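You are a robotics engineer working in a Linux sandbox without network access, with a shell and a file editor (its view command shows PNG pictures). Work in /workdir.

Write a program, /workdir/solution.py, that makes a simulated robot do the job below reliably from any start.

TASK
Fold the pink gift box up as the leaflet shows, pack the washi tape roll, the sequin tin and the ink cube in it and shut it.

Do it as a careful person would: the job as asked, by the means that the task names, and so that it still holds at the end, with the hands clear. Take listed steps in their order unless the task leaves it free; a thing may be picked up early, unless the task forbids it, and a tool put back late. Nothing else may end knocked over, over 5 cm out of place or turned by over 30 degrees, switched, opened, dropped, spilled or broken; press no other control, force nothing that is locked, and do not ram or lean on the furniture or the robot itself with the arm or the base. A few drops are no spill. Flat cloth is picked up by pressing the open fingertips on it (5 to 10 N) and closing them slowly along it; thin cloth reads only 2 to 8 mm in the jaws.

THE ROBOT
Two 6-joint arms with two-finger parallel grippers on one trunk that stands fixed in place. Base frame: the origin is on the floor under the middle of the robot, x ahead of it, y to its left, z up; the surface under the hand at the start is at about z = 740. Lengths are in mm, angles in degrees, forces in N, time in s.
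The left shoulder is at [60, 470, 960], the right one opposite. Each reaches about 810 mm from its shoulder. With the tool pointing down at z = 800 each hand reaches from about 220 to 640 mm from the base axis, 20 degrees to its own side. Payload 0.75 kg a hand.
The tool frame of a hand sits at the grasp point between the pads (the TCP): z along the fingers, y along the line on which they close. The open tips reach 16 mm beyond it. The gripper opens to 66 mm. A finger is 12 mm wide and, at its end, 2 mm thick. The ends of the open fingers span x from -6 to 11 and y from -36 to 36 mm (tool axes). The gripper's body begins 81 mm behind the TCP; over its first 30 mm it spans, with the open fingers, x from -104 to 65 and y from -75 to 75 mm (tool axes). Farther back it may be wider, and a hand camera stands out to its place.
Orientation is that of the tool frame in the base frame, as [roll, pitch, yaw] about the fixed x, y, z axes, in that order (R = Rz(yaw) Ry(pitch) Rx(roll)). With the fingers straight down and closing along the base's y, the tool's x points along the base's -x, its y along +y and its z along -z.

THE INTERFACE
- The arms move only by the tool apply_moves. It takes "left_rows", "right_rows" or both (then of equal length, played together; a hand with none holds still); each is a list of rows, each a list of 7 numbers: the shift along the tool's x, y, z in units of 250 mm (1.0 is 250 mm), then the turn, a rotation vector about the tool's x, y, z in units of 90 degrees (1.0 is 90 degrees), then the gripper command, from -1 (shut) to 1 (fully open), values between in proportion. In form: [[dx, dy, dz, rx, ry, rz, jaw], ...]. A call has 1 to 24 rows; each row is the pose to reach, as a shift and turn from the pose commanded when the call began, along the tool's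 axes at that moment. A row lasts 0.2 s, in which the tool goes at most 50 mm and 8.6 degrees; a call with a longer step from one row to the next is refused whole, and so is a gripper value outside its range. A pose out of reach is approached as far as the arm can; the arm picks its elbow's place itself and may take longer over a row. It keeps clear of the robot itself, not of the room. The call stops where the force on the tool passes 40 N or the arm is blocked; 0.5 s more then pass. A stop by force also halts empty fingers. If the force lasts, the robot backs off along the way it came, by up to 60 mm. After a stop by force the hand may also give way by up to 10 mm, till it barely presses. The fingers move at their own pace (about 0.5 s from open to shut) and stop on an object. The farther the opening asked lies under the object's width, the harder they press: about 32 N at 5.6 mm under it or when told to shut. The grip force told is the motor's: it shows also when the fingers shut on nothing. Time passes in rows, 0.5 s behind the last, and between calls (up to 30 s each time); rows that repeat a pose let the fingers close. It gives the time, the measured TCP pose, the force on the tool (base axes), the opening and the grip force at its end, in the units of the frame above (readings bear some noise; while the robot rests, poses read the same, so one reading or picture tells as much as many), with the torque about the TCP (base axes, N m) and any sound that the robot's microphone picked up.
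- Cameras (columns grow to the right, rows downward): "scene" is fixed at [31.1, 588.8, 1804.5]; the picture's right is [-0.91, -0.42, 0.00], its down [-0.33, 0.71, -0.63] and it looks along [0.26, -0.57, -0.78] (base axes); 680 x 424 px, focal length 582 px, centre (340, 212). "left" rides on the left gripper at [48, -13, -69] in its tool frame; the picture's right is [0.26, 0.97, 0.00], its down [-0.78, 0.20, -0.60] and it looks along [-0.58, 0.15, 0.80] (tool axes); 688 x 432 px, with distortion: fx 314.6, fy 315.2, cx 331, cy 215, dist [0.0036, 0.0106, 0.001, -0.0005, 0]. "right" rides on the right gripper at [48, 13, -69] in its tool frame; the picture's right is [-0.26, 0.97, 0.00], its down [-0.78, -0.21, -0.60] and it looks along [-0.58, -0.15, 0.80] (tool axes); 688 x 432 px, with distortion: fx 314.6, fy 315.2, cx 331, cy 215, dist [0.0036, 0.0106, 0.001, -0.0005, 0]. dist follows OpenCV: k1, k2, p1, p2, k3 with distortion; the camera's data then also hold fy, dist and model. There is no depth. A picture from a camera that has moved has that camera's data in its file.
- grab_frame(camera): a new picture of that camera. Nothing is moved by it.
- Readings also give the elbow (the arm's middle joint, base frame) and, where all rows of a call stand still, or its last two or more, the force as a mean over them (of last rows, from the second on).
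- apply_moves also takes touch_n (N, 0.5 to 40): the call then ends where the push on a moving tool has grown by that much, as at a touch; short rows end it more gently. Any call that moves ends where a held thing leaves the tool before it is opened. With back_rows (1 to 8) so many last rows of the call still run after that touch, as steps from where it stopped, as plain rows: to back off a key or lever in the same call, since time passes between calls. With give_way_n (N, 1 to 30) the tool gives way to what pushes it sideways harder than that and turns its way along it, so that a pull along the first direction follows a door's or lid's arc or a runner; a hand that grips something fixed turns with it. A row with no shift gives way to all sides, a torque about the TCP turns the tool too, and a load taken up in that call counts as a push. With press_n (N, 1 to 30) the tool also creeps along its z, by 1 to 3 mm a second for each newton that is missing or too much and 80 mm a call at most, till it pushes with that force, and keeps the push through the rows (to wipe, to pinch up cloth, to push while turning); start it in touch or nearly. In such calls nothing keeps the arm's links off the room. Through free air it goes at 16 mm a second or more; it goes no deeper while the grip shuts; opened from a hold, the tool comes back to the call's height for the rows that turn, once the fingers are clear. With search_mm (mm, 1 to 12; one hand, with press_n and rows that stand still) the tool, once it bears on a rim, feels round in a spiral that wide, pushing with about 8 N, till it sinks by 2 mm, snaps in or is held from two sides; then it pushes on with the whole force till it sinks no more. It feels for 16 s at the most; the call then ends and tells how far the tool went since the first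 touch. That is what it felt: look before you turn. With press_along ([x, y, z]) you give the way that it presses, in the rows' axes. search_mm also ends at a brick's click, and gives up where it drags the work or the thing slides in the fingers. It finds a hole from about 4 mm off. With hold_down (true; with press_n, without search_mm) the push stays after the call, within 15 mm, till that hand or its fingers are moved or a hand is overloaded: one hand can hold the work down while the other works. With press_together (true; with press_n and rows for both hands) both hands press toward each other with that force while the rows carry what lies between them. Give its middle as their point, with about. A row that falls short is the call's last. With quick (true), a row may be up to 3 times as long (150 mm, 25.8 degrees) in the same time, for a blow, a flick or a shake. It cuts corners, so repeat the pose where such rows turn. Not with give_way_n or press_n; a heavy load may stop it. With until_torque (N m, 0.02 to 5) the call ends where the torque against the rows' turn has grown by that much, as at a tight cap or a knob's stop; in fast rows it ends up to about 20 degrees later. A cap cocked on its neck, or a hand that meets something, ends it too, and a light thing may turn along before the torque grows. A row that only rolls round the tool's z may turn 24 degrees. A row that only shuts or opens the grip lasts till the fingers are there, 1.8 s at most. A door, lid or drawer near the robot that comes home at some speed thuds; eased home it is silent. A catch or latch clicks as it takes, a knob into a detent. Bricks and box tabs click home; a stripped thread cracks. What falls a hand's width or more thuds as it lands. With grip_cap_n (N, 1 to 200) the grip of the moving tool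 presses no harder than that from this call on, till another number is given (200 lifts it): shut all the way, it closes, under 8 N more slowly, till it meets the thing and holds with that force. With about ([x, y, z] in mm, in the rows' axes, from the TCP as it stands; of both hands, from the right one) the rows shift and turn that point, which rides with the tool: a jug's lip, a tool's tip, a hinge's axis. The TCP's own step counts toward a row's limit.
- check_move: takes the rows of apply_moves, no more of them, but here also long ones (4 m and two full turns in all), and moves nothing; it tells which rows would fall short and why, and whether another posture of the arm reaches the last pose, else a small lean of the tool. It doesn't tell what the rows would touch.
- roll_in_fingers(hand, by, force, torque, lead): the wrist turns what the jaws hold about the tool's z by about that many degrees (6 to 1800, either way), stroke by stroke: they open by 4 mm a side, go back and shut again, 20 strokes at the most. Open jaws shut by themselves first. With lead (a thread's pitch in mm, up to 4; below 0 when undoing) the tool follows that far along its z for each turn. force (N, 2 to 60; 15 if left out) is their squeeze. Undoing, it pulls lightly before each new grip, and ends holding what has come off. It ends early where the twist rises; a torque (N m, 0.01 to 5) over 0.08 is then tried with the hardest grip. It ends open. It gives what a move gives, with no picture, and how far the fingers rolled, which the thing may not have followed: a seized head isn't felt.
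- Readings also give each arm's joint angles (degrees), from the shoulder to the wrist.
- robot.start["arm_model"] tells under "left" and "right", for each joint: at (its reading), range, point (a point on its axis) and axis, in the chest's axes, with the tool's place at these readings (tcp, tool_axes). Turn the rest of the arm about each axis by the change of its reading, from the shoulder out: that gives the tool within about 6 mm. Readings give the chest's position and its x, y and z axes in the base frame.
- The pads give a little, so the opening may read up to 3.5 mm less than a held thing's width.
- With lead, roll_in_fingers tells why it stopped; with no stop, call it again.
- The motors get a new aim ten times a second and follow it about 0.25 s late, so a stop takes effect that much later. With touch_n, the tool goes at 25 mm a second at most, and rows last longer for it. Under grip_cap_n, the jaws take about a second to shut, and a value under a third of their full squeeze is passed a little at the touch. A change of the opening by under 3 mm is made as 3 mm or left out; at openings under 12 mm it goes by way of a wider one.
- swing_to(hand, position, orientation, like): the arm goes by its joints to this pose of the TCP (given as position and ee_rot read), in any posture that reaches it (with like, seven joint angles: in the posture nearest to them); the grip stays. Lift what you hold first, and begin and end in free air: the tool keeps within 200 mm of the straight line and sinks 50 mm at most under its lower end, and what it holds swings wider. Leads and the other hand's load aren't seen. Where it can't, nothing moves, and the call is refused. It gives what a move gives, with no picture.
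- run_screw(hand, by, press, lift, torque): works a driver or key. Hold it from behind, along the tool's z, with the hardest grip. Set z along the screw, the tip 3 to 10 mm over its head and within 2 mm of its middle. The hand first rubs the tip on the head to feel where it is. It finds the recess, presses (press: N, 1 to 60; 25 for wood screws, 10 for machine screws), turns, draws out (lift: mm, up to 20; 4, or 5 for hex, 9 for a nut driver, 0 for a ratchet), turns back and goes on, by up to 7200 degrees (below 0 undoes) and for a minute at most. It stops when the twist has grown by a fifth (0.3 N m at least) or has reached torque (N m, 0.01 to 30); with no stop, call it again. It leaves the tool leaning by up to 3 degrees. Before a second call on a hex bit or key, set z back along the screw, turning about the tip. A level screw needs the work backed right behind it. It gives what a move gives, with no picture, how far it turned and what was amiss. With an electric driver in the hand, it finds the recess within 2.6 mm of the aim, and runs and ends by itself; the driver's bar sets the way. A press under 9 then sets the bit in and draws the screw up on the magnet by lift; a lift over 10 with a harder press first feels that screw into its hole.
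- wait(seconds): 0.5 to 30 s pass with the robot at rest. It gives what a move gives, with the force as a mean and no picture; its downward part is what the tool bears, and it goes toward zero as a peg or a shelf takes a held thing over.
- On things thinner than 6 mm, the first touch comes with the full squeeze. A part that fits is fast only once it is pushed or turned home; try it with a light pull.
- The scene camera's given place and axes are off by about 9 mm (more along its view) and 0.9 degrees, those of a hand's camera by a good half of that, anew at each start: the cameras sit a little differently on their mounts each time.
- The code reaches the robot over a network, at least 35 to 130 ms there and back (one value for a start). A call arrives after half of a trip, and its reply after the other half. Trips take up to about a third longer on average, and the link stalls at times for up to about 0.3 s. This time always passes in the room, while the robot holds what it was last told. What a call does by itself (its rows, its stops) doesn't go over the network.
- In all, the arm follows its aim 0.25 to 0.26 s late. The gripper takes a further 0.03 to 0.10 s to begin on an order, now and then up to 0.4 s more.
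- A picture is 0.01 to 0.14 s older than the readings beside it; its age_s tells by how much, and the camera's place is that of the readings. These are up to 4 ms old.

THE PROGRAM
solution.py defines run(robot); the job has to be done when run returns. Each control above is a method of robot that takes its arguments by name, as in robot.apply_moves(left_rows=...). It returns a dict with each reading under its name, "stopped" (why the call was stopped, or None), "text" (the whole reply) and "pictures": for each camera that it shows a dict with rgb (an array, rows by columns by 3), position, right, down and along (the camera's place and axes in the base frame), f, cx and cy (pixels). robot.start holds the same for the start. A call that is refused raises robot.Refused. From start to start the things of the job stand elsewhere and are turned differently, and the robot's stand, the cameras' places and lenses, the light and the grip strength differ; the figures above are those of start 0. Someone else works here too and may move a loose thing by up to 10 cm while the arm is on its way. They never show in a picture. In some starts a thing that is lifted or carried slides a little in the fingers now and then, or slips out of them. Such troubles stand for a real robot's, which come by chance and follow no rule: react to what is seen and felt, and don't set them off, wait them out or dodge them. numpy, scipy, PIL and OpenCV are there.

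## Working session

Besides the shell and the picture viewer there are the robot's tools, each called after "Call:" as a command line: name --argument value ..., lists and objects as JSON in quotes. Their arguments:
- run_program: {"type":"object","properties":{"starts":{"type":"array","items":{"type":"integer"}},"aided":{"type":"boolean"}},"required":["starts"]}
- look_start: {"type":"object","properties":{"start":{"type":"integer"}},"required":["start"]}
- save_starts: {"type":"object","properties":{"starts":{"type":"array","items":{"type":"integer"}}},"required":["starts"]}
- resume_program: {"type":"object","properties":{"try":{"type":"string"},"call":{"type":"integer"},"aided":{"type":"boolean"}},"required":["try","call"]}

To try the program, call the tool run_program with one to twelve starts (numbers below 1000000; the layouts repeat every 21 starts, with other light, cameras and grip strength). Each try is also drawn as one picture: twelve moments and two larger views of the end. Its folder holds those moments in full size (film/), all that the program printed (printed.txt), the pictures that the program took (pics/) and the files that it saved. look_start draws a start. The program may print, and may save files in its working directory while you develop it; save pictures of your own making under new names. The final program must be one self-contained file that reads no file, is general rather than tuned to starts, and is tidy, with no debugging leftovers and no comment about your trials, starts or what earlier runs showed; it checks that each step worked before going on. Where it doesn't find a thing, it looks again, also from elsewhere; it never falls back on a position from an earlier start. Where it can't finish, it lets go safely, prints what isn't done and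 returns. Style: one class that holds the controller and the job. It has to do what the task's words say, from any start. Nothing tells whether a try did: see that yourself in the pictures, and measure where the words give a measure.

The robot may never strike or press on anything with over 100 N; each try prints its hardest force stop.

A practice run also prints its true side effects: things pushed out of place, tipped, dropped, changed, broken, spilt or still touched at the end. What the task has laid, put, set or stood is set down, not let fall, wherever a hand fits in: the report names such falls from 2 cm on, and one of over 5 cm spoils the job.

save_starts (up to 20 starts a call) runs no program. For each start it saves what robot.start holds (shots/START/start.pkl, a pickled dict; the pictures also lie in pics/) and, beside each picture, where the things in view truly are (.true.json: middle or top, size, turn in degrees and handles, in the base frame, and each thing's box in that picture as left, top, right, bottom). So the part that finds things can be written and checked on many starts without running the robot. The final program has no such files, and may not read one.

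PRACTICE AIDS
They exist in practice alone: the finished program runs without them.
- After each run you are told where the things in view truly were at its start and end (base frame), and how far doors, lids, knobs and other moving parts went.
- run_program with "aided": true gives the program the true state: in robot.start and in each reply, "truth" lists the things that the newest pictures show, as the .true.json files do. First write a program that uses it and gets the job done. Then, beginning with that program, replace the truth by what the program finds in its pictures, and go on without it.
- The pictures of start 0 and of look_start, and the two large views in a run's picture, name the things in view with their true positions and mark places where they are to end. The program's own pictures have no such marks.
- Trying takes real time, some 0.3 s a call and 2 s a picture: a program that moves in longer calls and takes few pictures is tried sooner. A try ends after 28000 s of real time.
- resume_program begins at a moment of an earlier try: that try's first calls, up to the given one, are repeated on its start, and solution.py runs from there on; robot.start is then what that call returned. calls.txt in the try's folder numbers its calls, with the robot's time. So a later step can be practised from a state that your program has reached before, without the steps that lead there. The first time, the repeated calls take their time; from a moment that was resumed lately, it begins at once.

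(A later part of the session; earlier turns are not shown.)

Call:
run_program --starts '[184,185,186,187,188,189,190,191,192,193,194,195]' --aided false

```text
start 184: the program ran to its end; ended at 1434 s after 687 calls; force stops 1, the hardest at 40 N; side effects: none; picture: runs/103_start184/film.png
truly, at the start (base frame, mm): pink gift box middle [406.0, 41.0, 741.0], turned -179.0 degrees; washi tape roll middle [349.0, -305.0, 750.0], turned -110.0 degrees; pink gift box inside top [406.0, 39.0, 743.0], turned -179.0 degrees; sequin tin middle [474.0, -301.0, 750.0], turned -55.0 degrees; ink cube middle [422.0, -376.0, 750.0], turned -82.0 degrees; pink gift box right side middle [302.0, 39.0, 741.0], turned to 0.0 degrees (shut 90.0, open 0.0); pink gift box right back ear middle [303.0, -54.0, 741.0], turned to 0.0 degrees (shut 90.0, open 0.0); pink gift box right front ear middle [301.0, 136.0, 741.0], turned to -0.0 degrees (shut 90.0, open 0.0); pink gift box back wall middle [407.0, -53.0, 741.0], turned to -0.0 degrees (shut 90.0, open 0.0); pink gift box right lid wing middle [315.0, -147.0, 741.0], turned to 0.0 degrees (shut 90.0, open 0.0); pink gift box front wall middle [405.0, 135.0, 741.0], turned to -0.0 degrees (shut 90.0, open 0.0); pink gift box lid middle [409.0, -142.0, 741.0], turned to 0.0 degrees (shut 90.0, open 0.0); pink gift box wall top middle [404.0, 161.0, 741.0], turned to -0.0 degrees (shut 90.0, open 0.0); pink gift box inner wall middle [404.0, 186.0, 741.0], turned to 0.0 degrees (shut 90.0, open 0.0); pink gift box left side middle [510.0, 42.0, 741.0], turned to 0.0 degrees (shut 90.0, open 0.0); pink gift box left back ear middle [511.0, -51.0, 741.0], turned to 0.0 degrees (shut 90.0, open 0.0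)
truly, at the end (base frame, mm): pink gift box middle [394.0, 32.0, 741.0], turned 169.0 degrees; pink gift box inside top [394.0, 31.0, 743.0], turned 169.0 degrees; pink gift box wall top middle [407.0, 100.0, 787.0], turned to 83.9 degrees (shut 90.0, open 0.0); ball nut middle [329.0, -455.0, 752.0], turned -90.0 degrees; price board middle [409.0, -487.0, 777.0], turned -90.0 degrees; pink gift box front wall middle [408.0, 103.0, 764.0], turned to 89.4 degrees (shut 90.0, open 0.0); pink gift box inner wall middle [406.0, 96.0, 765.0], turned to 95.1 degrees (shut 90.0, open 0.0); pink gift box lid flap middle [405.0, 91.0, 762.0], turned to 84.2 degrees (shut 90.0, open 0.0); header sign middle [489.0, -487.0, 779.0], turned -90.0 degrees; ball nut middle [329.0, -519.0, 752.0], turned -90.0 degrees; pink gift box right side middle [315.0, 48.0, 764.0], turned to 91.5 degrees (shut 90.0, open 0.0); pink gift box right lid wing middle [319.0, 42.0, 766.0], turned to 94.7 degrees (shut 90.0, open 0.0); stand post middle [574.0, -452.0, 835.0], turned -90.0 degrees; pink gift box lid middle [393.0, 25.0, 783.0], turned to 95.4 degrees (shut 90.0, open 0.0); pink gift box back wall middle [380.0, -39.0, 764.0], turned to 87.4 degrees (shut 90.0, open 0.0); parts holder middle [492.0, -487.0, 752.0], turned -90.0 degrees
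truly, parts that move: pink gift box right side turns from 90 (shut) to 0 (open) degrees: 0 at the start, 0 to 158.7 on the way, 91.5 at the end; pink gift box right back ear turns from 90 (shut) to 0 (open) degrees: 0 at the start, -72.2 to 160.9 on the way, 89.5 at the end; pink gift box right front ear turns from 90 (shut) to 0 (open) degrees: -0 at the start, -66.9 to 161.3 on the way, 89.6 at the end; pink gift box back wall turns from 90 (shut) to 0 (open) degrees: -0 at the start, -0.8 to 90.7 on the way, 87.4 at the end; pink gift box right lid wing turns from 90 (shut) to 0 (open) degrees: 0 at the start, 0 to 161.4 on the way, 94.7 at the end; pink gift box front wall turns from 90 (shut) to 0 (open) degrees: -0 at the start, -1.2 to 91.4 on the way, 89.4 at the end; pink gift box lid turns from 90 (shut) to 0 (open) degrees: 0 at the start, -0.2 to 95.4 on the way, 95.4 at the end; pink gift box wall top turns from 90 (shut) to 0 (open) degrees: -0 at the start, -0 to 97.9 on the way, 83.9 at the end
Trying to lift the near side: the edge slipped from the fingers.
Trying to lift the near side: the edge slipped from the fingers.
Trying to move the box to stand the near side up: stopped in row 3 (right hand): the force on the tool passed its limit at 40 N (the readings are from after the stop); the commanded pose is now the measured one.
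The box is folded, packed and shut.

start 185: the program ran to its end; ended at 1367 s after 670 calls; force stops 1, the hardest at 40 N; side effects: none; picture: runs/103_start185/film.png
truly, at the start (base frame, mm): pink gift box middle [395.0, 48.0, 741.0], turned 166.0 degrees; washi tape roll middle [338.0, -304.0, 750.0], turned -98.0 degrees; pink gift box inside top [395.0, 46.0, 743.0], turned 166.0 degrees; sequin tin middle [417.0, -310.0, 750.0], turned -56.0 degrees; ink cube middle [501.0, -283.0, 750.0], turned -69.0 degrees; pink gift box back wall middle [372.0, -44.0, 741.0], turned to -0.0 degrees (shut 90.0, open 0.0); stand post middle [574.0, -452.0, 835.0], turned -90.0 degrees; pink gift box right back ear middle [272.0, -18.0, 741.0], turned to 0.0 degrees (shut 90.0, open 0.0); header sign middle [489.0, -487.0, 779.0], turned -90.0 degrees; pink gift box right side middle [294.0, 73.0, 741.0], turned to 0.0 degrees (shut 90.0, open 0.0); price board middle [409.0, -487.0, 777.0], turned -90.0 degrees; pink gift box lid middle [351.0, -130.0, 741.0], turned to 0.0 degrees (shut 90.0, open 0.0); pink gift box left back ear middle [473.0, -69.0, 741.0], turned to 0.0 degrees (shut 90.0, open 0.0); pink gift box right lid wing middle [259.0, -110.0, 741.0], turned to 0.0 degrees (shut 90.0, open 0.0); pink gift box left side middle [496.0, 22.0, 741.0], turned to 0.0 degrees (shut 90.0, open 0.0); ball nut middle [329.0, -455.0, 752.0], turned -90.0 degrees
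truly, at the end (base frame, mm): pink gift box middle [389.0, 36.0, 741.0], turned 169.0 degrees; pink gift box inside top [389.0, 35.0, 743.0], turned 169.0 degrees; pink gift box wall top middle [402.0, 104.0, 787.0], turned to 85.7 degrees (shut 90.0, open 0.0); pink gift box right front ear middle [350.0, 113.0, 764.0], turned to 89.6 degrees (shut 90.0, open 0.0); ball nut middle [329.0, -455.0, 752.0], turned -90.0 degrees; pink gift box front wall middle [402.0, 107.0, 764.0], turned to 89.4 degrees (shut 90.0, open 0.0); pink gift box inner wall middle [401.0, 100.0, 765.0], turned to 93.3 degrees (shut 90.0, open 0.0); price board middle [409.0, -487.0, 777.0], turned -90.0 degrees; pink gift box lid flap middle [400.0, 96.0, 765.0], turned to 85.4 degrees (shut 90.0, open 0.0); pink gift box right side middle [309.0, 51.0, 764.0], turned to 90.4 degrees (shut 90.0, open 0.0); header sign middle [489.0, -487.0, 779.0], turned -90.0 degrees; pink gift box right lid wing middle [314.0, 45.0, 768.0], turned to 95.2 degrees (shut 90.0, open 0.0); ball nut middle [329.0, -519.0, 752.0], turned -90.0 degrees; pink gift box lid middle [388.0, 29.0, 785.0], turned to 94.2 degrees (shut 90.0, open 0.0); stand post middle [574.0, -452.0, 835.0], turned -90.0 degrees; pink gift box back wall middle [376.0, -35.0, 764.0], turned to 87.3 degrees (shut 90.0, open 0.0)
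truly, parts that move: pink gift box back wall turns from 90 (shut) to 0 (open) degrees: -0 at the start, -0.7 to 90.7 on the way, 87.3 at the end; pink gift box right back ear turns from 90 (shut) to 0 (open) degrees: 0 at the start, -67.2 to 160.4 on the way, 89.4 at the end; pink gift box right side turns from 90 (shut) to 0 (open) degrees: 0 at the start, 0 to 157.2 on the way, 90.4 at the end; pink gift box lid turns from 90 (shut) to 0 (open) degrees: 0 at the start, -0.2 to 94.2 on the way, 94.2 at the end; pink gift box left back ear turns from 90 (shut) to 0 (open) degrees: 0 at the start, -72 to 161.1 on the way, 89.4 at the end; pink gift box right lid wing turns from 90 (shut) to 0 (open) degrees: 0 at the start, 0 to 162.4 on the way, 95.2 at the end; pink gift box left side turns from 90 (shut) to 0 (open) degrees: 0 at the start, 0 to 158.7 on the way, 90.5 at the end; pink gift box lid flap turns from 90 (shut) to 0 (open) degrees: 0 at the start, -14.8 to 109.7 on the way, 85.4 at the end
Trying to move the box to lift the near side: stopped in row 3 (right hand): the force on the tool passed its limit at 40 N (the readings are from after the stop); the commanded pose is now the measured one.
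Trying to lift the near side: the edge slipped from the fingers.
The box is folded, packed and shut.

start 186: the program ran to its end; ended at 1408 s after 708 calls; force stops 0; side effects: none; picture: runs/103_start186/film.png
truly, at the start (base frame, mm): pink gift box middle [474.0, 12.0, 741.0], turned 169.0 degrees; pink gift box inside top [474.0, 10.0, 743.0], turned 169.0 degrees; sequin tin middle [451.0, -334.0, 750.0], turned -64.0 degrees; ink cube middle [543.0, -317.0, 750.0], turned -80.0 degrees; pink gift box right back ear middle [354.0, -60.0, 741.0], turned to 0.0 degrees (shut 90.0, open 0.0); pink gift box right side middle [372.0, 32.0, 741.0], turned to 0.0 degrees (shut 90.0, open 0.0); price board middle [409.0, -487.0, 777.0], turned -90.0 degrees; pink gift box back wall middle [456.0, -81.0, 741.0], turned to -0.0 degrees (shut 90.0, open 0.0); header sign middle [489.0, -487.0, 779.0], turned -90.0 degrees; pink gift box right lid wing middle [346.0, -153.0, 741.0], turned to 0.0 degrees (shut 90.0, open 0.0); pink gift box right front ear middle [391.0, 127.0, 741.0], turned to -0.0 degrees (shut 90.0, open 0.0); ball nut middle [329.0, -455.0, 752.0], turned -90.0 degrees; stand post middle [574.0, -452.0, 835.0], turned -90.0 degrees; ball nut middle [329.0, -519.0, 752.0], turned -90.0 degrees; stand post middle [574.0, -522.0, 835.0], turned -90.0 degrees; pink gift box lid middle [439.0, -168.0, 741.0], turned to 0.0 degrees (shut 90.0, open 0.0)
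truly, at the end (base frame, mm): pink gift box middle [386.0, 36.0, 741.0], turned 169.0 degrees; pink gift box inside top [386.0, 34.0, 743.0], turned 169.0 degrees; pink gift box wall top middle [399.0, 103.0, 787.0], turned to 86.9 degrees (shut 90.0, open 0.0); ball nut middle [329.0, -455.0, 752.0], turned -90.0 degrees; pink gift box front wall middle [400.0, 107.0, 764.0], turned to 89.4 degrees (shut 90.0, open 0.0); pink gift box inner wall middle [398.0, 100.0, 765.0], turned to 93.0 degrees (shut 90.0, open 0.0); price board middle [409.0, -487.0, 777.0], turned -90.0 degrees; pink gift box lid flap middle [397.0, 96.0, 762.0], turned to 83.2 degrees (shut 90.0, open 0.0); pink gift box right side middle [307.0, 51.0, 764.0], turned to 91.3 degrees (shut 90.0, open 0.0); header sign middle [489.0, -487.0, 779.0], turned -90.0 degrees; pink gift box right lid wing middle [311.0, 45.0, 766.0], turned to 94.7 degrees (shut 90.0, open 0.0); ball nut middle [329.0, -519.0, 752.0], turned -90.0 degrees; pink gift box lid middle [385.0, 29.0, 783.0], turned to 95.4 degrees (shut 90.0, open 0.0); stand post middle [574.0, -452.0, 835.0], turned -90.0 degrees; pink gift box back wall middle [373.0, -35.0, 764.0], turned to 87.4 degrees (shut 90.0, open 0.0); pink gift box right back ear middle [319.0, -21.0, 763.0], turned to 89.4 degrees (shut 90.0, open 0.0)
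truly, parts that move: pink gift box right back ear turns from 90 (shut) to 0 (open) degrees: 0 at the start, -65.6 to 158.6 on the way, 89.4 at the end; pink gift box right side turns from 90 (shut) to 0 (open) degrees: 0 at the start, 0 to 156.6 on the way, 91.3 at the end; pink gift box back wall turns from 90 (shut) to 0 (open) degrees: -0 at the start, -1 to 90.7 on the way, 87.4 at the end; pink gift box right lid wing turns from 90 (shut) to 0 (open) degrees: 0 at the start, -0.6 to 161.5 on the way, 94.7 at the end; pink gift box right front ear turns from 90 (shut) to 0 (open) degrees: -0 at the start, -58.7 to 160 on the way, 89.6 at the end; pink gift box lid turns from 90 (shut) to 0 (open) degrees: 0 at the start, -0.2 to 95.4 on the way, 95.4 at the end; pink gift box lid flap turns from 90 (shut) to 0 (open) degrees: 0 at the start, -13.8 to 107.7 on the way, 83.2 at the end; pink gift box front wall turns from 90 (shut) to 0 (open) degrees: -0 at the start, -0.7 to 91.2 on the way, 89.4 at the end
The box is folded, packed and shut.

start 187: the program ran to its end; ended at 1373 s after 672 calls; force stops 0; side effects: none; picture: runs/103_start187/film.png
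truly, at the start (base frame, mm): pink gift box middle [443.0, 65.0, 741.0], turned -164.0 degrees; washi tape roll middle [380.0, -332.0, 750.0], turned -78.0 degrees; pink gift box inside top [443.0, 63.0, 743.0], turned -164.0 degrees; sequin tin middle [470.0, -347.0, 750.0], turned -62.0 degrees; ink cube middle [538.0, -350.0, 750.0], turned -100.0 degrees; pink gift box right side middle [343.0, 36.0, 741.0], turned to 0.0 degrees (shut 90.0, open 0.0); pink gift box right back ear middle [369.0, -54.0, 741.0], turned to 0.0 degrees (shut 90.0, open 0.0); pink gift box right front ear middle [316.0, 129.0, 741.0], turned to -0.0 degrees (shut 90.0, open 0.0); pink gift box back wall middle [469.0, -26.0, 741.0], turned to -0.0 degrees (shut 90.0, open 0.0); pink gift box front wall middle [417.0, 155.0, 741.0], turned to -0.0 degrees (shut 90.0, open 0.0); pink gift box wall top middle [410.0, 180.0, 741.0], turned to -0.0 degrees (shut 90.0, open 0.0); pink gift box inner wall middle [403.0, 205.0, 741.0], turned to 0.0 degrees (shut 90.0, open 0.0); pink gift box right lid wing middle [404.0, -140.0, 741.0], turned to 0.0 degrees (shut 90.0, open 0.0); pink gift box left side middle [543.0, 93.0, 741.0], turned to 0.0 degrees (shut 90.0, open 0.0); pink gift box lid middle [493.0, -112.0, 741.0], turned to 0.0 degrees (shut 90.0, open 0.0); price board middle [409.0, -487.0, 777.0], turned -90.0 degrees
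truly, at the end (base frame, mm): pink gift box middle [395.0, 35.0, 741.0], turned 169.0 degrees; pink gift box inside top [394.0, 33.0, 743.0], turned 169.0 degrees; pink gift box wall top middle [408.0, 102.0, 787.0], turned to 88.9 degrees (shut 90.0, open 0.0); ball nut middle [329.0, -455.0, 752.0], turned -90.0 degrees; price board middle [409.0, -487.0, 777.0], turned -90.0 degrees; pink gift box front wall middle [409.0, 105.0, 764.0], turned to 89.4 degrees (shut 90.0, open 0.0); pink gift box inner wall middle [407.0, 98.0, 764.0], turned to 90.2 degrees (shut 90.0, open 0.0); pink gift box lid flap middle [407.0, 94.0, 762.0], turned to 84.2 degrees (shut 90.0, open 0.0); header sign middle [489.0, -487.0, 779.0], turned -90.0 degrees; pink gift box right side middle [315.0, 51.0, 764.0], turned to 91.4 degrees (shut 90.0, open 0.0); ball nut middle [329.0, -519.0, 752.0], turned -90.0 degrees; pink gift box right lid wing middle [320.0, 45.0, 766.0], turned to 95.8 degrees (shut 90.0, open 0.0); stand post middle [574.0, -452.0, 835.0], turned -90.0 degrees; pink gift box lid middle [393.0, 28.0, 783.0], turned to 95.4 degrees (shut 90.0, open 0.0); pink gift box back wall middle [381.0, -36.0, 764.0], turned to 87.4 degrees (shut 90.0, open 0.0); parts holder middle [492.0, -487.0, 752.0], turned -90.0 degrees
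truly, parts that move: pink gift box right side turns from 90 (shut) to 0 (open) degrees: 0 at the start, 0 to 156.6 on the way, 91.4 at the end; pink gift box right back ear turns from 90 (shut) to 0 (open) degrees: 0 at the start, -65.5 to 159.1 on the way, 89.5 at the end; pink gift box right front ear turns from 90 (shut) to 0 (open) degrees: -0 at the start, -58 to 159.5 on the way, 89.6 at the end; pink gift box back wall turns from 90 (shut) to 0 (open) degrees: -0 at the start, -0.8 to 90.7 on the way, 87.4 at the end; pink gift box front wall turns from 90 (shut) to 0 (open) degrees: -0 at the start, -0.9 to 91 on the way, 89.4 at the end; pink gift box wall top turns from 90 (shut) to 0 (open) degrees: -0 at the start, -0.2 to 97.9 on the way, 88.9 at the end; pink gift box inner wall turns from 90 (shut) to 0 (open) degrees: 0 at the start, 0 to 109.3 on the way, 90.2 at the end; pink gift box right lid wing turns from 90 (shut) to 0 (open) degrees: 0 at the start, 0 to 163.4 on the way, 95.8 at the end
The box is folded, packed and shut.

start 188: the program ran to its end; ended at 1441 s after 697 calls; force stops 0; side effects: none; picture: runs/103_start188/film.png
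truly, at the start (base frame, mm): pink gift box middle [379.0, 4.0, 741.0], turned -159.0 degrees; washi tape roll middle [325.0, -297.0, 750.0], turned -96.0 degrees; pink gift box inside top [380.0, 3.0, 743.0], turned -159.0 degrees; sequin tin middle [434.0, -357.0, 750.0], turned -90.0 degrees; ink cube middle [563.0, -288.0, 750.0], turned -114.0 degrees; ball nut middle [329.0, -455.0, 752.0], turned -90.0 degrees; pink gift box front wall middle [346.0, 92.0, 741.0], turned to -0.0 degrees (shut 90.0, open 0.0); pink gift box right side middle [282.0, -33.0, 741.0], turned to 0.0 degrees (shut 90.0, open 0.0); pink gift box wall top middle [336.0, 117.0, 741.0], turned to -0.0 degrees (shut 90.0, open 0.0); price board middle [409.0, -487.0, 777.0], turned -90.0 degrees; pink gift box back wall middle [413.0, -84.0, 741.0], turned to -0.0 degrees (shut 90.0, open 0.0); pink gift box right front ear middle [247.0, 58.0, 741.0], turned to -0.0 degrees (shut 90.0, open 0.0); pink gift box left side middle [476.0, 41.0, 741.0], turned to 0.0 degrees (shut 90.0, open 0.0); pink gift box inner wall middle [327.0, 140.0, 741.0], turned to 0.0 degrees (shut 90.0, open 0.0); pink gift box right lid wing middle [357.0, -203.0, 741.0], turned to 0.0 degrees (shut 90.0, open 0.0); pink gift box right back ear middle [315.0, -120.0, 741.0], turned to 0.0 degrees (shut 90.0, open 0.0)
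truly, at the end (base frame, mm): pink gift box middle [395.0, 29.0, 741.0], turned 167.0 degrees; pink gift box inside top [394.0, 27.0, 743.0], turned 167.0 degrees; ball nut middle [329.0, -455.0, 752.0], turned -90.0 degrees; pink gift box wall top middle [409.0, 96.0, 787.0], turned to 85.0 degrees (shut 90.0, open 0.0); price board middle [409.0, -487.0, 777.0], turned -90.0 degrees; pink gift box front wall middle [410.0, 99.0, 764.0], turned to 89.4 degrees (shut 90.0, open 0.0); pink gift box inner wall middle [409.0, 92.0, 765.0], turned to 94.0 degrees (shut 90.0, open 0.0); pink gift box lid flap middle [408.0, 88.0, 763.0], turned to 84.6 degrees (shut 90.0, open 0.0); header sign middle [489.0, -487.0, 779.0], turned -90.0 degrees; ball nut middle [329.0, -519.0, 752.0], turned -90.0 degrees; pink gift box right side middle [315.0, 47.0, 764.0], turned to 91.3 degrees (shut 90.0, open 0.0); pink gift box right lid wing middle [320.0, 41.0, 767.0], turned to 95.4 degrees (shut 90.0, open 0.0); stand post middle [574.0, -452.0, 835.0], turned -90.0 degrees; pink gift box back wall middle [379.0, -42.0, 764.0], turned to 87.4 degrees (shut 90.0, open 0.0); pink gift box lid middle [393.0, 22.0, 784.0], turned to 95.0 degrees (shut 90.0, open 0.0); parts holder middle [492.0, -487.0, 752.0], turned -90.0 degrees
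truly, parts that move: pink gift box front wall turns from 90 (shut) to 0 (open) degrees: -0 at the start, -0.3 to 91.1 on the way, 89.4 at the end; pink gift box right side turns from 90 (shut) to 0 (open) degrees: 0 at the start, 0 to 156.6 on the way, 91.3 at the end; pink gift box wall top turns from 90 (shut) to 0 (open) degrees: -0 at the start, -0.6 to 97.6 on the way, 85 at the end; pink gift box back wall turns from 90 (shut) to 0 (open) degrees: -0 at the start, -0.1 to 90.6 on the way, 87.4 at the end; pink gift box right front ear turns from 90 (shut) to 0 (open) degrees: -0 at the start, -57.6 to 158.6 on the way, 89.6 at the end; pink gift box left side turns from 90 (shut) to 0 (open) degrees: 0 at the start, 0 to 159.1 on the way, 91.4 at the end; pink gift box inner wall turns from 90 (shut) to 0 (open) degrees: 0 at the start, 0 to 109.3 on the way, 94 at the end; pink gift box right lid wing turns from 90 (shut) to 0 (open) degrees: 0 at the start, -0.3 to 161.9 on the way, 95.4 at the end
The box is folded, packed and shut.

start 189: the program ran to its end; ended at 1359 s after 650 calls; force stops 0; side effects: none; picture: runs/103_start189/film.png
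truly, at the start (base frame, mm): pink gift box middle [348.0, 64.0, 741.0], turned 175.0 degrees; washi tape roll middle [341.0, -284.0, 750.0], turned -90.0 degrees; pink gift box inside top [348.0, 62.0, 743.0], turned 175.0 degrees; sequin tin middle [431.0, -362.0, 750.0], turned -90.0 degrees; ink cube middle [516.0, -337.0, 750.0], turned -66.0 degrees; stand post middle [574.0, -452.0, 835.0], turned -90.0 degrees; price board middle [409.0, -487.0, 777.0], turned -90.0 degrees; header sign middle [489.0, -487.0, 779.0], turned -90.0 degrees; pink gift box lid flap middle [324.0, -202.0, 741.0], turned to 0.0 degrees (shut 90.0, open 0.0); ball nut middle [329.0, -455.0, 752.0], turned -90.0 degrees; pink gift box right back ear middle [236.0, -20.0, 741.0], turned to 0.0 degrees (shut 90.0, open 0.0); pink gift box right side middle [245.0, 73.0, 741.0], turned to -0.0 degrees (shut 90.0, open 0.0); pink gift box back wall middle [340.0, -30.0, 741.0], turned to -0.0 degrees (shut 90.0, open 0.0); stand post middle [574.0, -522.0, 835.0], turned -90.0 degrees; parts holder middle [492.0, -487.0, 752.0], turned -90.0 degrees; pink gift box left lid wing middle [425.0, -130.0, 741.0], turned to 0.0 degrees (shut 90.0, open 0.0)
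truly, at the end (base frame, mm): pink gift box middle [390.0, 40.0, 741.0], turned 168.0 degrees; pink gift box wall top middle [404.0, 107.0, 787.0], turned to 82.8 degrees (shut 90.0, open 0.0); ball nut middle [329.0, -455.0, 752.0], turned -90.0 degrees; pink gift box front wall middle [404.0, 110.0, 764.0], turned to 89.4 degrees (shut 90.0, open 0.0); pink gift box inner wall middle [403.0, 103.0, 765.0], turned to 96.2 degrees (shut 90.0, open 0.0); pink gift box lid flap middle [402.0, 99.0, 763.0], turned to 84.7 degrees (shut 90.0, open 0.0); price board middle [409.0, -487.0, 777.0], turned -90.0 degrees; pink gift box right side middle [310.0, 56.0, 764.0], turned to 91.4 degrees (shut 90.0, open 0.0); pink gift box right lid wing middle [315.0, 50.0, 767.0], turned to 95.8 degrees (shut 90.0, open 0.0); header sign middle [489.0, -487.0, 779.0], turned -90.0 degrees; ball nut middle [329.0, -519.0, 752.0], turned -90.0 degrees; pink gift box lid middle [388.0, 33.0, 784.0], turned to 94.9 degrees (shut 90.0, open 0.0); stand post middle [574.0, -452.0, 835.0], turned -90.0 degrees; pink gift box back wall middle [375.0, -31.0, 764.0], turned to 87.4 degrees (shut 90.0, open 0.0); parts holder middle [492.0, -487.0, 752.0], turned -90.0 degrees; pink gift box left side middle [469.0, 23.0, 764.0], turned to 91.3 degrees (shut 90.0, open 0.0)
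truly, parts that move: pink gift box lid flap turns from 90 (shut) to 0 (open) degrees: 0 at the start, -9.2 to 108.4 on the way, 84.7 at the end; pink gift box right back ear turns from 90 (shut) to 0 (open) degrees: 0 at the start, -66.5 to 161.2 on the way, 89.5 at the end; pink gift box right side turns from 90 (shut) to 0 (open) degrees: -0 at the start, -0 to 156.9 on the way, 91.4 at the end; pink gift box back wall turns from 90 (shut) to 0 (open) degrees: -0 at the start, -0.9 to 90.7 on the way, 87.4 at the end; pink gift box left lid wing turns from 90 (shut) to 0 (open) degrees: 0 at the start, 0 to 162.8 on the way, 95.8 at the end; pink gift box lid turns from 90 (shut) to 0 (open) degrees: -0 at the start, -0.1 to 94.9 on the way, 94.9 at the end; pink gift box right lid wing turns from 90 (shut) to 0 (open) degrees: 0 at the start, 0 to 162.7 on the way, 95.8 at the end; pink gift box right front ear turns from 90 (shut) to 0 (open) degrees: -0 at the start, -58.6 to 160.5 on the way, 89.6 at the end
The box is folded, packed and shut.

start 190: the program ran to its end; ended at 1499 s after 724 calls; force stops 1, the hardest at 40 N; side effects: none; picture: runs/103_start190/film.png
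truly, at the start (base frame, mm): pink gift box middle [397.0, 3.0, 741.0], turned -162.0 degrees; washi tape roll middle [291.0, -288.0, 750.0], turned -82.0 degrees; pink gift box inside top [398.0, 1.0, 743.0], turned -162.0 degrees; sequin tin middle [419.0, -334.0, 750.0], turned -103.0 degrees; ink cube middle [579.0, -297.0, 750.0], turned -101.0 degrees; price board middle [409.0, -487.0, 777.0], turned -90.0 degrees; ball nut middle [329.0, -455.0, 752.0], turned -90.0 degrees; header sign middle [489.0, -487.0, 779.0], turned -90.0 degrees; ball nut middle [329.0, -519.0, 752.0], turned -90.0 degrees; stand post middle [574.0, -452.0, 835.0], turned -90.0 degrees; parts holder middle [492.0, -487.0, 752.0], turned -90.0 degrees; stand post middle [574.0, -522.0, 835.0], turned -90.0 degrees; pink gift box lid flap middle [480.0, -252.0, 741.0], turned to 0.0 degrees (shut 90.0, open 0.0); pink gift box right side middle [298.0, -29.0, 741.0], turned to 0.0 degrees (shut 90.0, open 0.0); charm peg middle [393.0, -646.0, 758.0], turned -90.0 degrees; pink gift box right front ear middle [268.0, 63.0, 741.0], turned to -0.0 degrees (shut 90.0, open 0.0)
truly, at the end (base frame, mm): pink gift box middle [391.0, 36.0, 741.0], turned 168.0 degrees; pink gift box inside top [391.0, 34.0, 743.0], turned 168.0 degrees; pink gift box wall top middle [406.0, 102.0, 786.0], turned to 92.0 degrees (shut 90.0, open 0.0); ball nut middle [329.0, -455.0, 752.0], turned -90.0 degrees; pink gift box front wall middle [407.0, 106.0, 764.0], turned to 89.4 degrees (shut 90.0, open 0.0); price board middle [409.0, -487.0, 777.0], turned -90.0 degrees; pink gift box inner wall middle [405.0, 99.0, 764.0], turned to 87.1 degrees (shut 90.0, open 0.0); pink gift box lid flap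 middle [404.0, 94.0, 762.0], turned to 84.1 degrees (shut 90.0, open 0.0); header sign middle [489.0, -487.0, 779.0], turned -90.0 degrees; pink gift box right side middle [312.0, 53.0, 764.0], turned to 91.4 degrees (shut 90.0, open 0.0); ball nut middle [329.0, -519.0, 752.0], turned -90.0 degrees; pink gift box right lid wing middle [316.0, 47.0, 766.0], turned to 94.7 degrees (shut 90.0, open 0.0); pink gift box lid middle [390.0, 29.0, 783.0], turned to 95.4 degrees (shut 90.0, open 0.0); stand post middle [574.0, -452.0, 835.0], turned -90.0 degrees; pink gift box back wall middle [376.0, -35.0, 764.0], turned to 87.4 degrees (shut 90.0, open 0.0); parts holder middle [492.0, -487.0, 752.0], turned -90.0 degrees
truly, parts that move: pink gift box lid flap turns from 90 (shut) to 0 (open) degrees: 0 at the start, -14.3 to 107.4 on the way, 84.1 at the end; pink gift box right side turns from 90 (shut) to 0 (open) degrees: 0 at the start, 0 to 156.8 on the way, 91.4 at the end; pink gift box right front ear turns from 90 (shut) to 0 (open) degrees: -0 at the start, -58.6 to 164.5 on the way, 89.6 at the end; pink gift box right lid wing turns from 90 (shut) to 0 (open) degrees: 0 at the start, 0 to 161.1 on the way, 94.7 at the end; pink gift box right back ear turns from 90 (shut) to 0 (open) degrees: 0 at the start, -65.9 to 159.7 on the way, 89.5 at the end; pink gift box lid turns from 90 (shut) to 0 (open) degrees: 0 at the start, -0.2 to 95.4 on the way, 95.4 at the end; pink gift box front wall turns from 90 (shut) to 0 (open) degrees: -0 at the start, -0.8 to 91.3 on the way, 89.4 at the end; pink gift box wall top turns from 90 (shut) to 0 (open) degrees: -0 at the start, -0 to 97.6 on the way, 92 at the end
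Trying to move the box to lift the near side: stopped in row 5 (left hand): the force on the tool passed its limit at 40 N (the readings are from after the stop); the commanded pose is now the measured one.
The box is folded, packed and shut.

start 191: the program ran to its end; ended at 1477 s after 727 calls; force stops 0; side effects: none; picture: runs/103_start191/film.png
truly, at the start (base frame, mm): pink gift box middle [444.0, 2.0, 741.0], turned 171.0 degrees; washi tape roll middle [302.0, -311.0, 750.0], turned -92.0 degrees; pink gift box inside top [444.0, 0.0, 743.0], turned 171.0 degrees; sequin tin middle [412.0, -341.0, 750.0], turned -111.0 degrees; ink cube middle [547.0, -327.0, 750.0], turned -106.0 degrees; stand post middle [574.0, -452.0, 835.0], turned -90.0 degrees; header sign middle [489.0, -487.0, 779.0], turned -90.0 degrees; price board middle [409.0, -487.0, 777.0], turned -90.0 degrees; stand post middle [574.0, -522.0, 835.0], turned -90.0 degrees; parts holder middle [492.0, -487.0, 752.0], turned -90.0 degrees; ball nut middle [329.0, -455.0, 752.0], turned -90.0 degrees; pink gift box right side middle [341.0, 18.0, 741.0], turned to 0.0 degrees (shut 90.0, open 0.0); pink gift box lid flap middle [403.0, -263.0, 741.0], turned to 0.0 degrees (shut 90.0, open 0.0); pink gift box right front ear middle [356.0, 113.0, 741.0], turned to -0.0 degrees (shut 90.0, open 0.0); ball nut middle [329.0, -519.0, 752.0], turned -90.0 degrees; pink gift box right back ear middle [327.0, -75.0, 741.0], turned to 0.0 degrees (shut 90.0, open 0.0)
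truly, at the end (base frame, mm): pink gift box middle [389.0, 35.0, 741.0], turned 168.0 degrees; pink gift box inside top [388.0, 33.0, 743.0], turned 168.0 degrees; pink gift box wall top middle [403.0, 102.0, 787.0], turned to 83.1 degrees (shut 90.0, open 0.0); pink gift box right front ear middle [351.0, 113.0, 764.0], turned to 89.6 degrees (shut 90.0, open 0.0); ball nut middle [329.0, -455.0, 752.0], turned -90.0 degrees; pink gift box front wall middle [403.0, 105.0, 764.0], turned to 89.4 degrees (shut 90.0, open 0.0); price board middle [409.0, -487.0, 777.0], turned -90.0 degrees; pink gift box inner wall middle [402.0, 98.0, 765.0], turned to 95.9 degrees (shut 90.0, open 0.0); pink gift box lid flap middle [401.0, 94.0, 762.0], turned to 84.2 degrees (shut 90.0, open 0.0); pink gift box right side middle [309.0, 51.0, 764.0], turned to 90.5 degrees (shut 90.0, open 0.0); header sign middle [489.0, -487.0, 779.0], turned -90.0 degrees; ball nut middle [329.0, -519.0, 752.0], turned -90.0 degrees; pink gift box right lid wing middle [314.0, 45.0, 766.0], turned to 94.3 degrees (shut 90.0, open 0.0); pink gift box lid middle [387.0, 28.0, 783.0], turned to 95.4 degrees (shut 90.0, open 0.0); stand post middle [574.0, -452.0, 835.0], turned -90.0 degrees; pink gift box back wall middle [374.0, -36.0, 764.0], turned to 87.4 degrees (shut 90.0, open 0.0)
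truly, parts that move: pink gift box right side turns from 90 (shut) to 0 (open) degrees: 0 at the start, 0 to 155.8 on the way, 90.5 at the end; pink gift box lid flap turns from 90 (shut) to 0 (open) degrees: 0 at the start, -11.4 to 109.4 on the way, 84.2 at the end; pink gift box right front ear turns from 90 (shut) to 0 (open) degrees: -0 at the start, -57.4 to 158 on the way, 89.6 at the end; pink gift box right back ear turns from 90 (shut) to 0 (open) degrees: 0 at the start, -62.7 to 160.4 on the way, 89.4 at the end; pink gift box right lid wing turns from 90 (shut) to 0 (open) degrees: 0 at the start, 0 to 160.7 on the way, 94.3 at the end; pink gift box lid turns from 90 (shut) to 0 (open) degrees: 0 at the start, -0.8 to 95.4 on the way, 95.4 at the end; pink gift box front wall turns from 90 (shut) to 0 (open) degrees: -0 at the start, -0.3 to 91.3 on the way, 89.4 at the end; pink gift box wall top turns from 90 (shut) to 0 (open) degrees: -0 at the start, -0.8 to 97.1 on the way, 83.1 at the end
Trying to lift the near side: the edge slipped from the fingers.
Trying to pack the ink cube: the ink cube has moved.
The box is folded, packed and shut.

start 192: the program ran to its end; ended at 1424 s after 701 calls; force stops 0; side effects: none; picture: runs/103_start192/film.png
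truly, at the start (base frame, mm): pink gift box middle [416.0, 35.0, 741.0], turned 179.0 degrees; washi tape roll middle [380.0, -333.0, 750.0], turned -89.0 degrees; pink gift box inside top [416.0, 33.0, 743.0], turned 179.0 degrees; sequin tin middle [453.0, -317.0, 750.0], turned -84.0 degrees; ink cube middle [537.0, -336.0, 750.0], turned -82.0 degrees; pink gift box right side middle [312.0, 37.0, 741.0], turned to 0.0 degrees (shut 90.0, open 0.0); pink gift box right back ear middle [310.0, -57.0, 741.0], turned to 0.0 degrees (shut 90.0, open 0.0); pink gift box back wall middle [414.0, -59.0, 741.0], turned to -0.0 degrees (shut 90.0, open 0.0); pink gift box right lid wing middle [318.0, -149.0, 741.0], turned to 0.0 degrees (shut 90.0, open 0.0); pink gift box right front ear middle [314.0, 134.0, 741.0], turned to -0.0 degrees (shut 90.0, open 0.0); pink gift box lid middle [412.0, -148.0, 741.0], turned to 0.0 degrees (shut 90.0, open 0.0); pink gift box front wall middle [418.0, 129.0, 741.0], turned to -0.0 degrees (shut 90.0, open 0.0); pink gift box left side middle [520.0, 33.0, 741.0], turned to 0.0 degrees (shut 90.0, open 0.0); pink gift box wall top middle [419.0, 155.0, 741.0], turned to -0.0 degrees (shut 90.0, open 0.0); pink gift box left back ear middle [518.0, -61.0, 741.0], turned to 0.0 degrees (shut 90.0, open 0.0); pink gift box inner wall middle [419.0, 181.0, 741.0], turned to 0.0 degrees (shut 90.0, open 0.0)
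truly, at the end (base frame, mm): pink gift box middle [384.0, 39.0, 741.0], turned 169.0 degrees; pink gift box inside top [384.0, 37.0, 743.0], turned 169.0 degrees; pink gift box wall top middle [398.0, 106.0, 787.0], turned to 82.6 degrees (shut 90.0, open 0.0); ball nut middle [329.0, -455.0, 752.0], turned -90.0 degrees; pink gift box front wall middle [398.0, 109.0, 764.0], turned to 89.4 degrees (shut 90.0, open 0.0); pink gift box inner wall middle [397.0, 102.0, 765.0], turned to 96.5 degrees (shut 90.0, open 0.0); price board middle [409.0, -487.0, 777.0], turned -90.0 degrees; pink gift box lid flap middle [396.0, 98.0, 762.0], turned to 84.2 degrees (shut 90.0, open 0.0); pink gift box right side middle [305.0, 54.0, 764.0], turned to 91.2 degrees (shut 90.0, open 0.0); pink gift box right lid wing middle [309.0, 48.0, 766.0], turned to 95.1 degrees (shut 90.0, open 0.0); header sign middle [489.0, -487.0, 779.0], turned -90.0 degrees; ball nut middle [329.0, -519.0, 752.0], turned -90.0 degrees; pink gift box lid middle [383.0, 32.0, 783.0], turned to 95.4 degrees (shut 90.0, open 0.0); stand post middle [574.0, -452.0, 835.0], turned -90.0 degrees; pink gift box back wall middle [370.0, -33.0, 764.0], turned to 87.4 degrees (shut 90.0, open 0.0); pink gift box right back ear middle [317.0, -18.0, 763.0], turned to 89.4 degrees (shut 90.0, open 0.0)
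truly, parts that move: pink gift box right side turns from 90 (shut) to 0 (open) degrees: 0 at the start, 0 to 155.3 on the way, 91.2 at the end; pink gift box right back ear turns from 90 (shut) to 0 (open) degrees: 0 at the start, -61.1 to 161.3 on the way, 89.4 at the end; pink gift box back wall turns from 90 (shut) to 0 (open) degrees: -0 at the start, -0.8 to 90.7 on the way, 87.4 at the end; pink gift box right lid wing turns from 90 (shut) to 0 (open) degrees: 0 at the start, 0 to 161.7 on the way, 95.1 at the end; pink gift box right front ear turns from 90 (shut) to 0 (open) degrees: -0 at the start, -55.3 to 160.1 on the way, 89.6 at the end; pink gift box lid turns from 90 (shut) to 0 (open) degrees: 0 at the start, -0.2 to 95.4 on the way, 95.4 at the end; pink gift box front wall turns from 90 (shut) to 0 (open) degrees: -0 at the start, -0.6 to 90.9 on the way, 89.4 at the end; pink gift box left side turns from 90 (shut) to 0 (open) degrees: 0 at the start, 0 to 158.9 on the way, 91.3 at the end
Trying to lift the near side: the edge slipped from the fingers.
Trying to lift the near side: the edge slipped from the fingers.
Trying to pack the ink cube: the ink cube has moved.
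The box is folded, packed and shut.

start 193: the program ran to its end; ended at 1401 s after 689 calls; force stops 0; side effects: none; picture: runs/103_start193/film.png
truly, at the start (base frame, mm): pink gift box middle [366.0, 27.0, 741.0], turned -166.0 degrees; washi tape roll middle [313.0, -355.0, 750.0], turned -76.0 degrees; pink gift box inside top [366.0, 26.0, 743.0], turned -166.0 degrees; sequin tin middle [474.0, -352.0, 750.0], turned -81.0 degrees; ink cube middle [545.0, -274.0, 750.0], turned -59.0 degrees; pink gift box right side middle [265.0, 3.0, 741.0], turned to 0.0 degrees (shut 90.0, open 0.0); pink gift box right back ear middle [287.0, -88.0, 741.0], turned to 0.0 degrees (shut 90.0, open 0.0); pink gift box back wall middle [388.0, -64.0, 741.0], turned to -0.0 degrees (shut 90.0, open 0.0); pink gift box right front ear middle [242.0, 97.0, 741.0], turned to -0.0 degrees (shut 90.0, open 0.0); pink gift box right lid wing middle [318.0, -176.0, 741.0], turned to 0.0 degrees (shut 90.0, open 0.0); pink gift box front wall middle [344.0, 119.0, 741.0], turned to -0.0 degrees (shut 90.0, open 0.0); pink gift box lid middle [409.0, -151.0, 741.0], turned to -0.0 degrees (shut 90.0, open 0.0); price board middle [409.0, -487.0, 777.0], turned -90.0 degrees; ball nut middle [329.0, -455.0, 752.0], turned -90.0 degrees; pink gift box wall top middle [338.0, 144.0, 741.0], turned to -0.0 degrees (shut 90.0, open 0.0); pink gift box left side middle [467.0, 52.0, 741.0], turned to 0.0 degrees (shut 90.0, open 0.0)
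truly, at the end (base frame, mm): pink gift box middle [387.0, 24.0, 741.0], turned 167.0 degrees; pink gift box inside top [386.0, 22.0, 743.0], turned 167.0 degrees; ball nut middle [329.0, -455.0, 752.0], turned -90.0 degrees; pink gift box wall top middle [403.0, 91.0, 787.0], turned to 83.2 degrees (shut 90.0, open 0.0); price board middle [409.0, -487.0, 777.0], turned -90.0 degrees; pink gift box front wall middle [403.0, 94.0, 764.0], turned to 89.4 degrees (shut 90.0, open 0.0); pink gift box inner wall middle [402.0, 87.0, 765.0], turned to 95.8 degrees (shut 90.0, open 0.0); pink gift box lid flap middle [401.0, 83.0, 762.0], turned to 84.2 degrees (shut 90.0, open 0.0); ball nut middle [329.0, -519.0, 752.0], turned -90.0 degrees; header sign middle [489.0, -487.0, 779.0], turned -90.0 degrees; pink gift box right side middle [308.0, 43.0, 764.0], turned to 91.4 degrees (shut 90.0, open 0.0); pink gift box right lid wing middle [312.0, 37.0, 766.0], turned to 95.0 degrees (shut 90.0, open 0.0); pink gift box back wall middle [370.0, -46.0, 764.0], turned to 87.4 degrees (shut 90.0, open 0.0); pink gift box lid middle [385.0, 17.0, 783.0], turned to 95.4 degrees (shut 90.0, open 0.0); stand post middle [574.0, -452.0, 835.0], turned -90.0 degrees; pink gift box right back ear middle [317.0, -30.0, 763.0], turned to 89.5 degrees (shut 90.0, open 0.0)
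truly, parts that move: pink gift box right side turns from 90 (shut) to 0 (open) degrees: 0 at the start, 0 to 156.8 on the way, 91.4 at the end; pink gift box right back ear turns from 90 (shut) to 0 (open) degrees: 0 at the start, -65.9 to 159.7 on the way, 89.5 at the end; pink gift box back wall turns from 90 (shut) to 0 (open) degrees: -0 at the start, -1 to 90.6 on the way, 87.4 at the end; pink gift box right front ear turns from 90 (shut) to 0 (open) degrees: -0 at the start, -59.1 to 158.6 on the way, 89.6 at the end; pink gift box right lid wing turns from 90 (shut) to 0 (open) degrees: 0 at the start, 0 to 161.6 on the way, 95 at the end; pink gift box front wall turns from 90 (shut) to 0 (open) degrees: -0 at the start, -1.9 to 90.8 on the way, 89.4 at the end; pink gift box lid turns from 90 (shut) to 0 (open) degrees: -0 at the start, -0.4 to 95.4 on the way, 95.4 at the end; pink gift box wall top turns from 90 (shut) to 0 (open) degrees: -0 at the start, -3.5 to 97.1 on the way, 83.2 at the end
Trying to lift the near side: the edge slipped from the fingers.
Trying to lift the near side: the edge slipped from the fingers.
Trying to roll the front wall over: stopped in row 7 (left hand): the arm was blocked (hand on something outside); the commanded pose is now the measured one.
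The box is folded, packed and shut.

start 194: the program ran to its end; ended at 1474 s after 717 calls; force stops 0; side effects: none; picture: runs/103_start194/film.png
truly, at the start (base frame, mm): pink gift box middle [474.0, 34.0, 741.0], turned 155.0 degrees; washi tape roll middle [469.0, -280.0, 750.0], turned -101.0 degrees; pink gift box inside top [473.0, 33.0, 743.0], turned 155.0 degrees; sequin tin middle [380.0, -301.0, 750.0], turned -111.0 degrees; ink cube middle [592.0, -332.0, 750.0], turned -100.0 degrees; pink gift box right back ear middle [340.0, -6.0, 741.0], turned to 0.0 degrees (shut 90.0, open 0.0); pink gift box right side middle [379.0, 79.0, 741.0], turned to 0.0 degrees (shut 90.0, open 0.0); pink gift box back wall middle [433.0, -51.0, 741.0], turned to -0.0 degrees (shut 90.0, open 0.0); pink gift box right lid wing middle [309.0, -94.0, 741.0], turned to 0.0 degrees (shut 90.0, open 0.0); ball nut middle [379.0, -505.0, 752.0], turned -90.0 degrees; pink gift box lid middle [395.0, -132.0, 741.0], turned to 0.0 degrees (shut 90.0, open 0.0); pink gift box lid flap middle [359.0, -208.0, 741.0], turned to 0.0 degrees (shut 90.0, open 0.0); price board middle [459.0, -537.0, 777.0], turned -90.0 degrees; pink gift box right front ear middle [421.0, 166.0, 741.0], turned to -0.0 degrees (shut 90.0, open 0.0); ball nut middle [379.0, -569.0, 752.0], turned -90.0 degrees; pink gift box left back ear middle [527.0, -95.0, 741.0], turned to 0.0 degrees (shut 90.0, open 0.0)
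truly, at the end (base frame, mm): pink gift box middle [388.0, 48.0, 741.0], turned 170.0 degrees; pink gift box inside top [387.0, 47.0, 743.0], turned 170.0 degrees; pink gift box wall top middle [399.0, 116.0, 787.0], turned to 85.1 degrees (shut 90.0, open 0.0); pink gift box front wall middle [400.0, 119.0, 764.0], turned to 89.4 degrees (shut 90.0, open 0.0); pink gift box inner wall middle [398.0, 112.0, 765.0], turned to 93.9 degrees (shut 90.0, open 0.0); pink gift box lid flap middle [398.0, 107.0, 762.0], turned to 84.2 degrees (shut 90.0, open 0.0); pink gift box right side middle [308.0, 62.0, 764.0], turned to 91.4 degrees (shut 90.0, open 0.0); pink gift box right lid wing middle [312.0, 56.0, 766.0], turned to 95.1 degrees (shut 90.0, open 0.0); ball nut middle [379.0, -505.0, 752.0], turned -90.0 degrees; pink gift box lid middle [386.0, 41.0, 783.0], turned to 95.4 degrees (shut 90.0, open 0.0); pink gift box back wall middle [376.0, -23.0, 764.0], turned to 87.4 degrees (shut 90.0, open 0.0); price board middle [459.0, -537.0, 777.0], turned -90.0 degrees; pink gift box right back ear middle [322.0, -10.0, 763.0], turned to 89.5 degrees (shut 90.0, open 0.0); pink gift box left lid wing middle [460.0, 31.0, 766.0], turned to 98.4 degrees (shut 90.0, open 0.0); pink gift box left side middle [467.0, 35.0, 764.0], turned to 91.5 degrees (shut 90.0, open 0.0); ball nut middle [379.0, -569.0, 752.0], turned -90.0 degrees
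truly, parts that move: pink gift box right back ear turns from 90 (shut) to 0 (open) degrees: 0 at the start, -67.9 to 160.2 on the way, 89.5 at the end; pink gift box right side turns from 90 (shut) to 0 (open) degrees: 0 at the start, 0 to 157.4 on the way, 91.4 at the end; pink gift box back wall turns from 90 (shut) to 0 (open) degrees: -0 at the start, -0.6 to 90.7 on the way, 87.4 at the end; pink gift box right lid wing turns from 90 (shut) to 0 (open) degrees: 0 at the start, -1.4 to 161.7 on the way, 95.1 at the end; pink gift box lid turns from 90 (shut) to 0 (open) degrees: 0 at the start, -0.7 to 95.5 on the way, 95.4 at the end; pink gift box lid flap turns from 90 (shut) to 0 (open) degrees: 0 at the start, -11 to 106.1 on the way, 84.2 at the end; pink gift box right front ear turns from 90 (shut) to 0 (open) degrees: -0 at the start, -59.6 to 163.6 on the way, 89.6 at the end; pink gift box left back ear turns from 90 (shut) to 0 (open) degrees: 0 at the start, -70.9 to 157.1 on the way, 89.5 at the end
The box is folded, packed and shut.

start 195: the program ran to its end; ended at 1457 s after 669 calls; force stops 9, the hardest at 47 N; side effects: none; picture: runs/103_start195/film.png
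truly, at the start (base frame, mm): pink gift box middle [429.0, 17.0, 741.0], turned 173.0 degrees; washi tape roll middle [342.0, -314.0, 750.0], turned -99.0 degrees; pink gift box inside top [429.0, 15.0, 743.0], turned 173.0 degrees; sequin tin middle [467.0, -339.0, 750.0], turned -68.0 degrees; ink cube middle [536.0, -327.0, 750.0], turned -99.0 degrees; price board middle [409.0, -487.0, 777.0], turned -90.0 degrees; header sign middle [489.0, -487.0, 779.0], turned -90.0 degrees; stand post middle [574.0, -452.0, 835.0], turned -90.0 degrees; ball nut middle [329.0, -455.0, 752.0], turned -90.0 degrees; stand post middle [574.0, -522.0, 835.0], turned -90.0 degrees; parts holder middle [492.0, -487.0, 752.0], turned -90.0 degrees; ball nut middle [329.0, -519.0, 752.0], turned -90.0 degrees; pink gift box lid flap middle [394.0, -248.0, 741.0], turned to 0.0 degrees (shut 90.0, open 0.0); pink gift box right back ear middle [314.0, -62.0, 741.0], turned to 0.0 degrees (shut 90.0, open 0.0); pink gift box right side middle [326.0, 30.0, 741.0], turned to 0.0 degrees (shut 90.0, open 0.0); charm peg middle [393.0, -646.0, 758.0], turned -90.0 degrees
truly, at the end (base frame, mm): pink gift box middle [425.0, 40.0, 742.0], turned -173.0 degrees; washi tape roll middle [342.0, -314.0, 750.0], turned -99.0 degrees; pink gift box inside top [425.0, 38.0, 743.0], turned -173.0 degrees; sequin tin middle [467.0, -339.0, 750.0], turned -68.0 degrees; ink cube middle [536.0, -327.0, 750.0], turned -99.0 degrees; pink gift box inner wall middle [413.0, 136.0, 798.0], turned to 23.7 degrees (shut 90.0, open 0.0); pink gift box wall top middle [412.0, 145.0, 774.0], turned to 49.3 degrees (shut 90.0, open 0.0); pink gift box right lid wing middle [354.0, -156.0, 742.0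], turned to 0.7 degrees (shut 90.0, open 0.0); pink gift box lid flap middle [458.0, -226.0, 742.0], turned to 0.4 degrees (shut 90.0, open 0.0); ball nut middle [329.0, -455.0, 752.0], turned -90.0 degrees; pink gift box front wall middle [414.0, 128.0, 756.0], turned to 40.3 degrees (shut 90.0, open 0.0); pink gift box right front ear middle [365.0, 101.0, 763.0], turned to 90.7 degrees (shut 90.0, open 0.0); price board middle [409.0, -487.0, 777.0], turned -90.0 degrees; pink gift box lid middle [447.0, -142.0, 741.0], turned to 0.0 degrees (shut 90.0, open 0.0); header sign middle [489.0, -487.0, 779.0], turned -90.0 degrees; ball nut middle [329.0, -519.0, 752.0], turned -90.0 degrees
truly, parts that move: pink gift box lid flap turns from 90 (shut) to 0 (open) degrees: 0 at the start, 0 to 0.4 on the way, 0.4 at the end; pink gift box right back ear turns from 90 (shut) to 0 (open) degrees: 0 at the start, -70.9 to 162.7 on the way, 90.1 at the end; pink gift box right side turns from 90 (shut) to 0 (open) degrees: 0 at the start, 0 to 158.3 on the way, 92 at the end; pink gift box right lid wing turns from 90 (shut) to 0 (open) degrees: 0 at the start, 0 to 0.7 on the way, 0.7 at the end; pink gift box lid turns from 90 (shut) to 0 (open) degrees: 0 at the start, -0.2 to 0.9 on the way, 0 at the end; pink gift box left lid wing turns from 90 (shut) to 0 (open) degrees: 0 at the start, 0 to 0.5 on the way, 0.4 at the end; pink gift box back wall turns from 90 (shut) to 0 (open) degrees: -0 at the start, -0 to 1.2 on the way, -0 at the end; pink gift box right front ear turns from 90 (shut) to 0 (open) degrees: -0 at the start, -66.9 to 162.8 on the way, 90.7 at the end
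Trying to move the box to lift the near side: stopped in row 3 (right hand): the force on the tool passed its limit at 40 N (the readings are from after the stop); the commanded pose is now the measured one.
Trying to roll the front wall over: stopped in row 3 (left hand): the force on the tool passed its limit at 41 N (the readings are from after the stop); the commanded pose is now the measured one.
Trying to roll the front wall over: the box has moved.
Trying to roll the front wall over: stopped in row 2 (left hand): the force on the tool passed its limit at 44 N (the readings are from after the stop); the commanded pose is now the measured one.
Trying to roll the front wall over: stopped in row 2 (left hand): the force on the tool passed its limit at 44 N (the readings are from after the stop); the commanded pose is now the measured one.
Trying to roll the front wall over: stopped in row 2 (left hand): the force on the tool passed its limit at 46 N (the readings are from after the stop); the commanded pose is now the measured one.
Trying to roll the front wall over: stopped in row 2 (left hand): the force on the tool passed its limit at 47 N (the readings are from after the stop); the commanded pose is now the measured one.
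Trying to roll the front wall over: stopped in row 2 (left hand): the force on the tool passed its limit at 40 N (the readings are from after the stop); the commanded pose is now the measured one.
Trying to roll the front wall over: stopped in row 2 (left hand): the force on the tool passed its limit at 44 N (the readings are from after the stop); the commanded pose is now the measured one.
Trying to roll the front wall over: stopped in row 2 (left hand): the force on the tool passed its limit at 46 N (the readings are from after the stop); the commanded pose is now the measured one.
Not done: roll the front wall over, and the steps after it (it did not work in nine tries).
```

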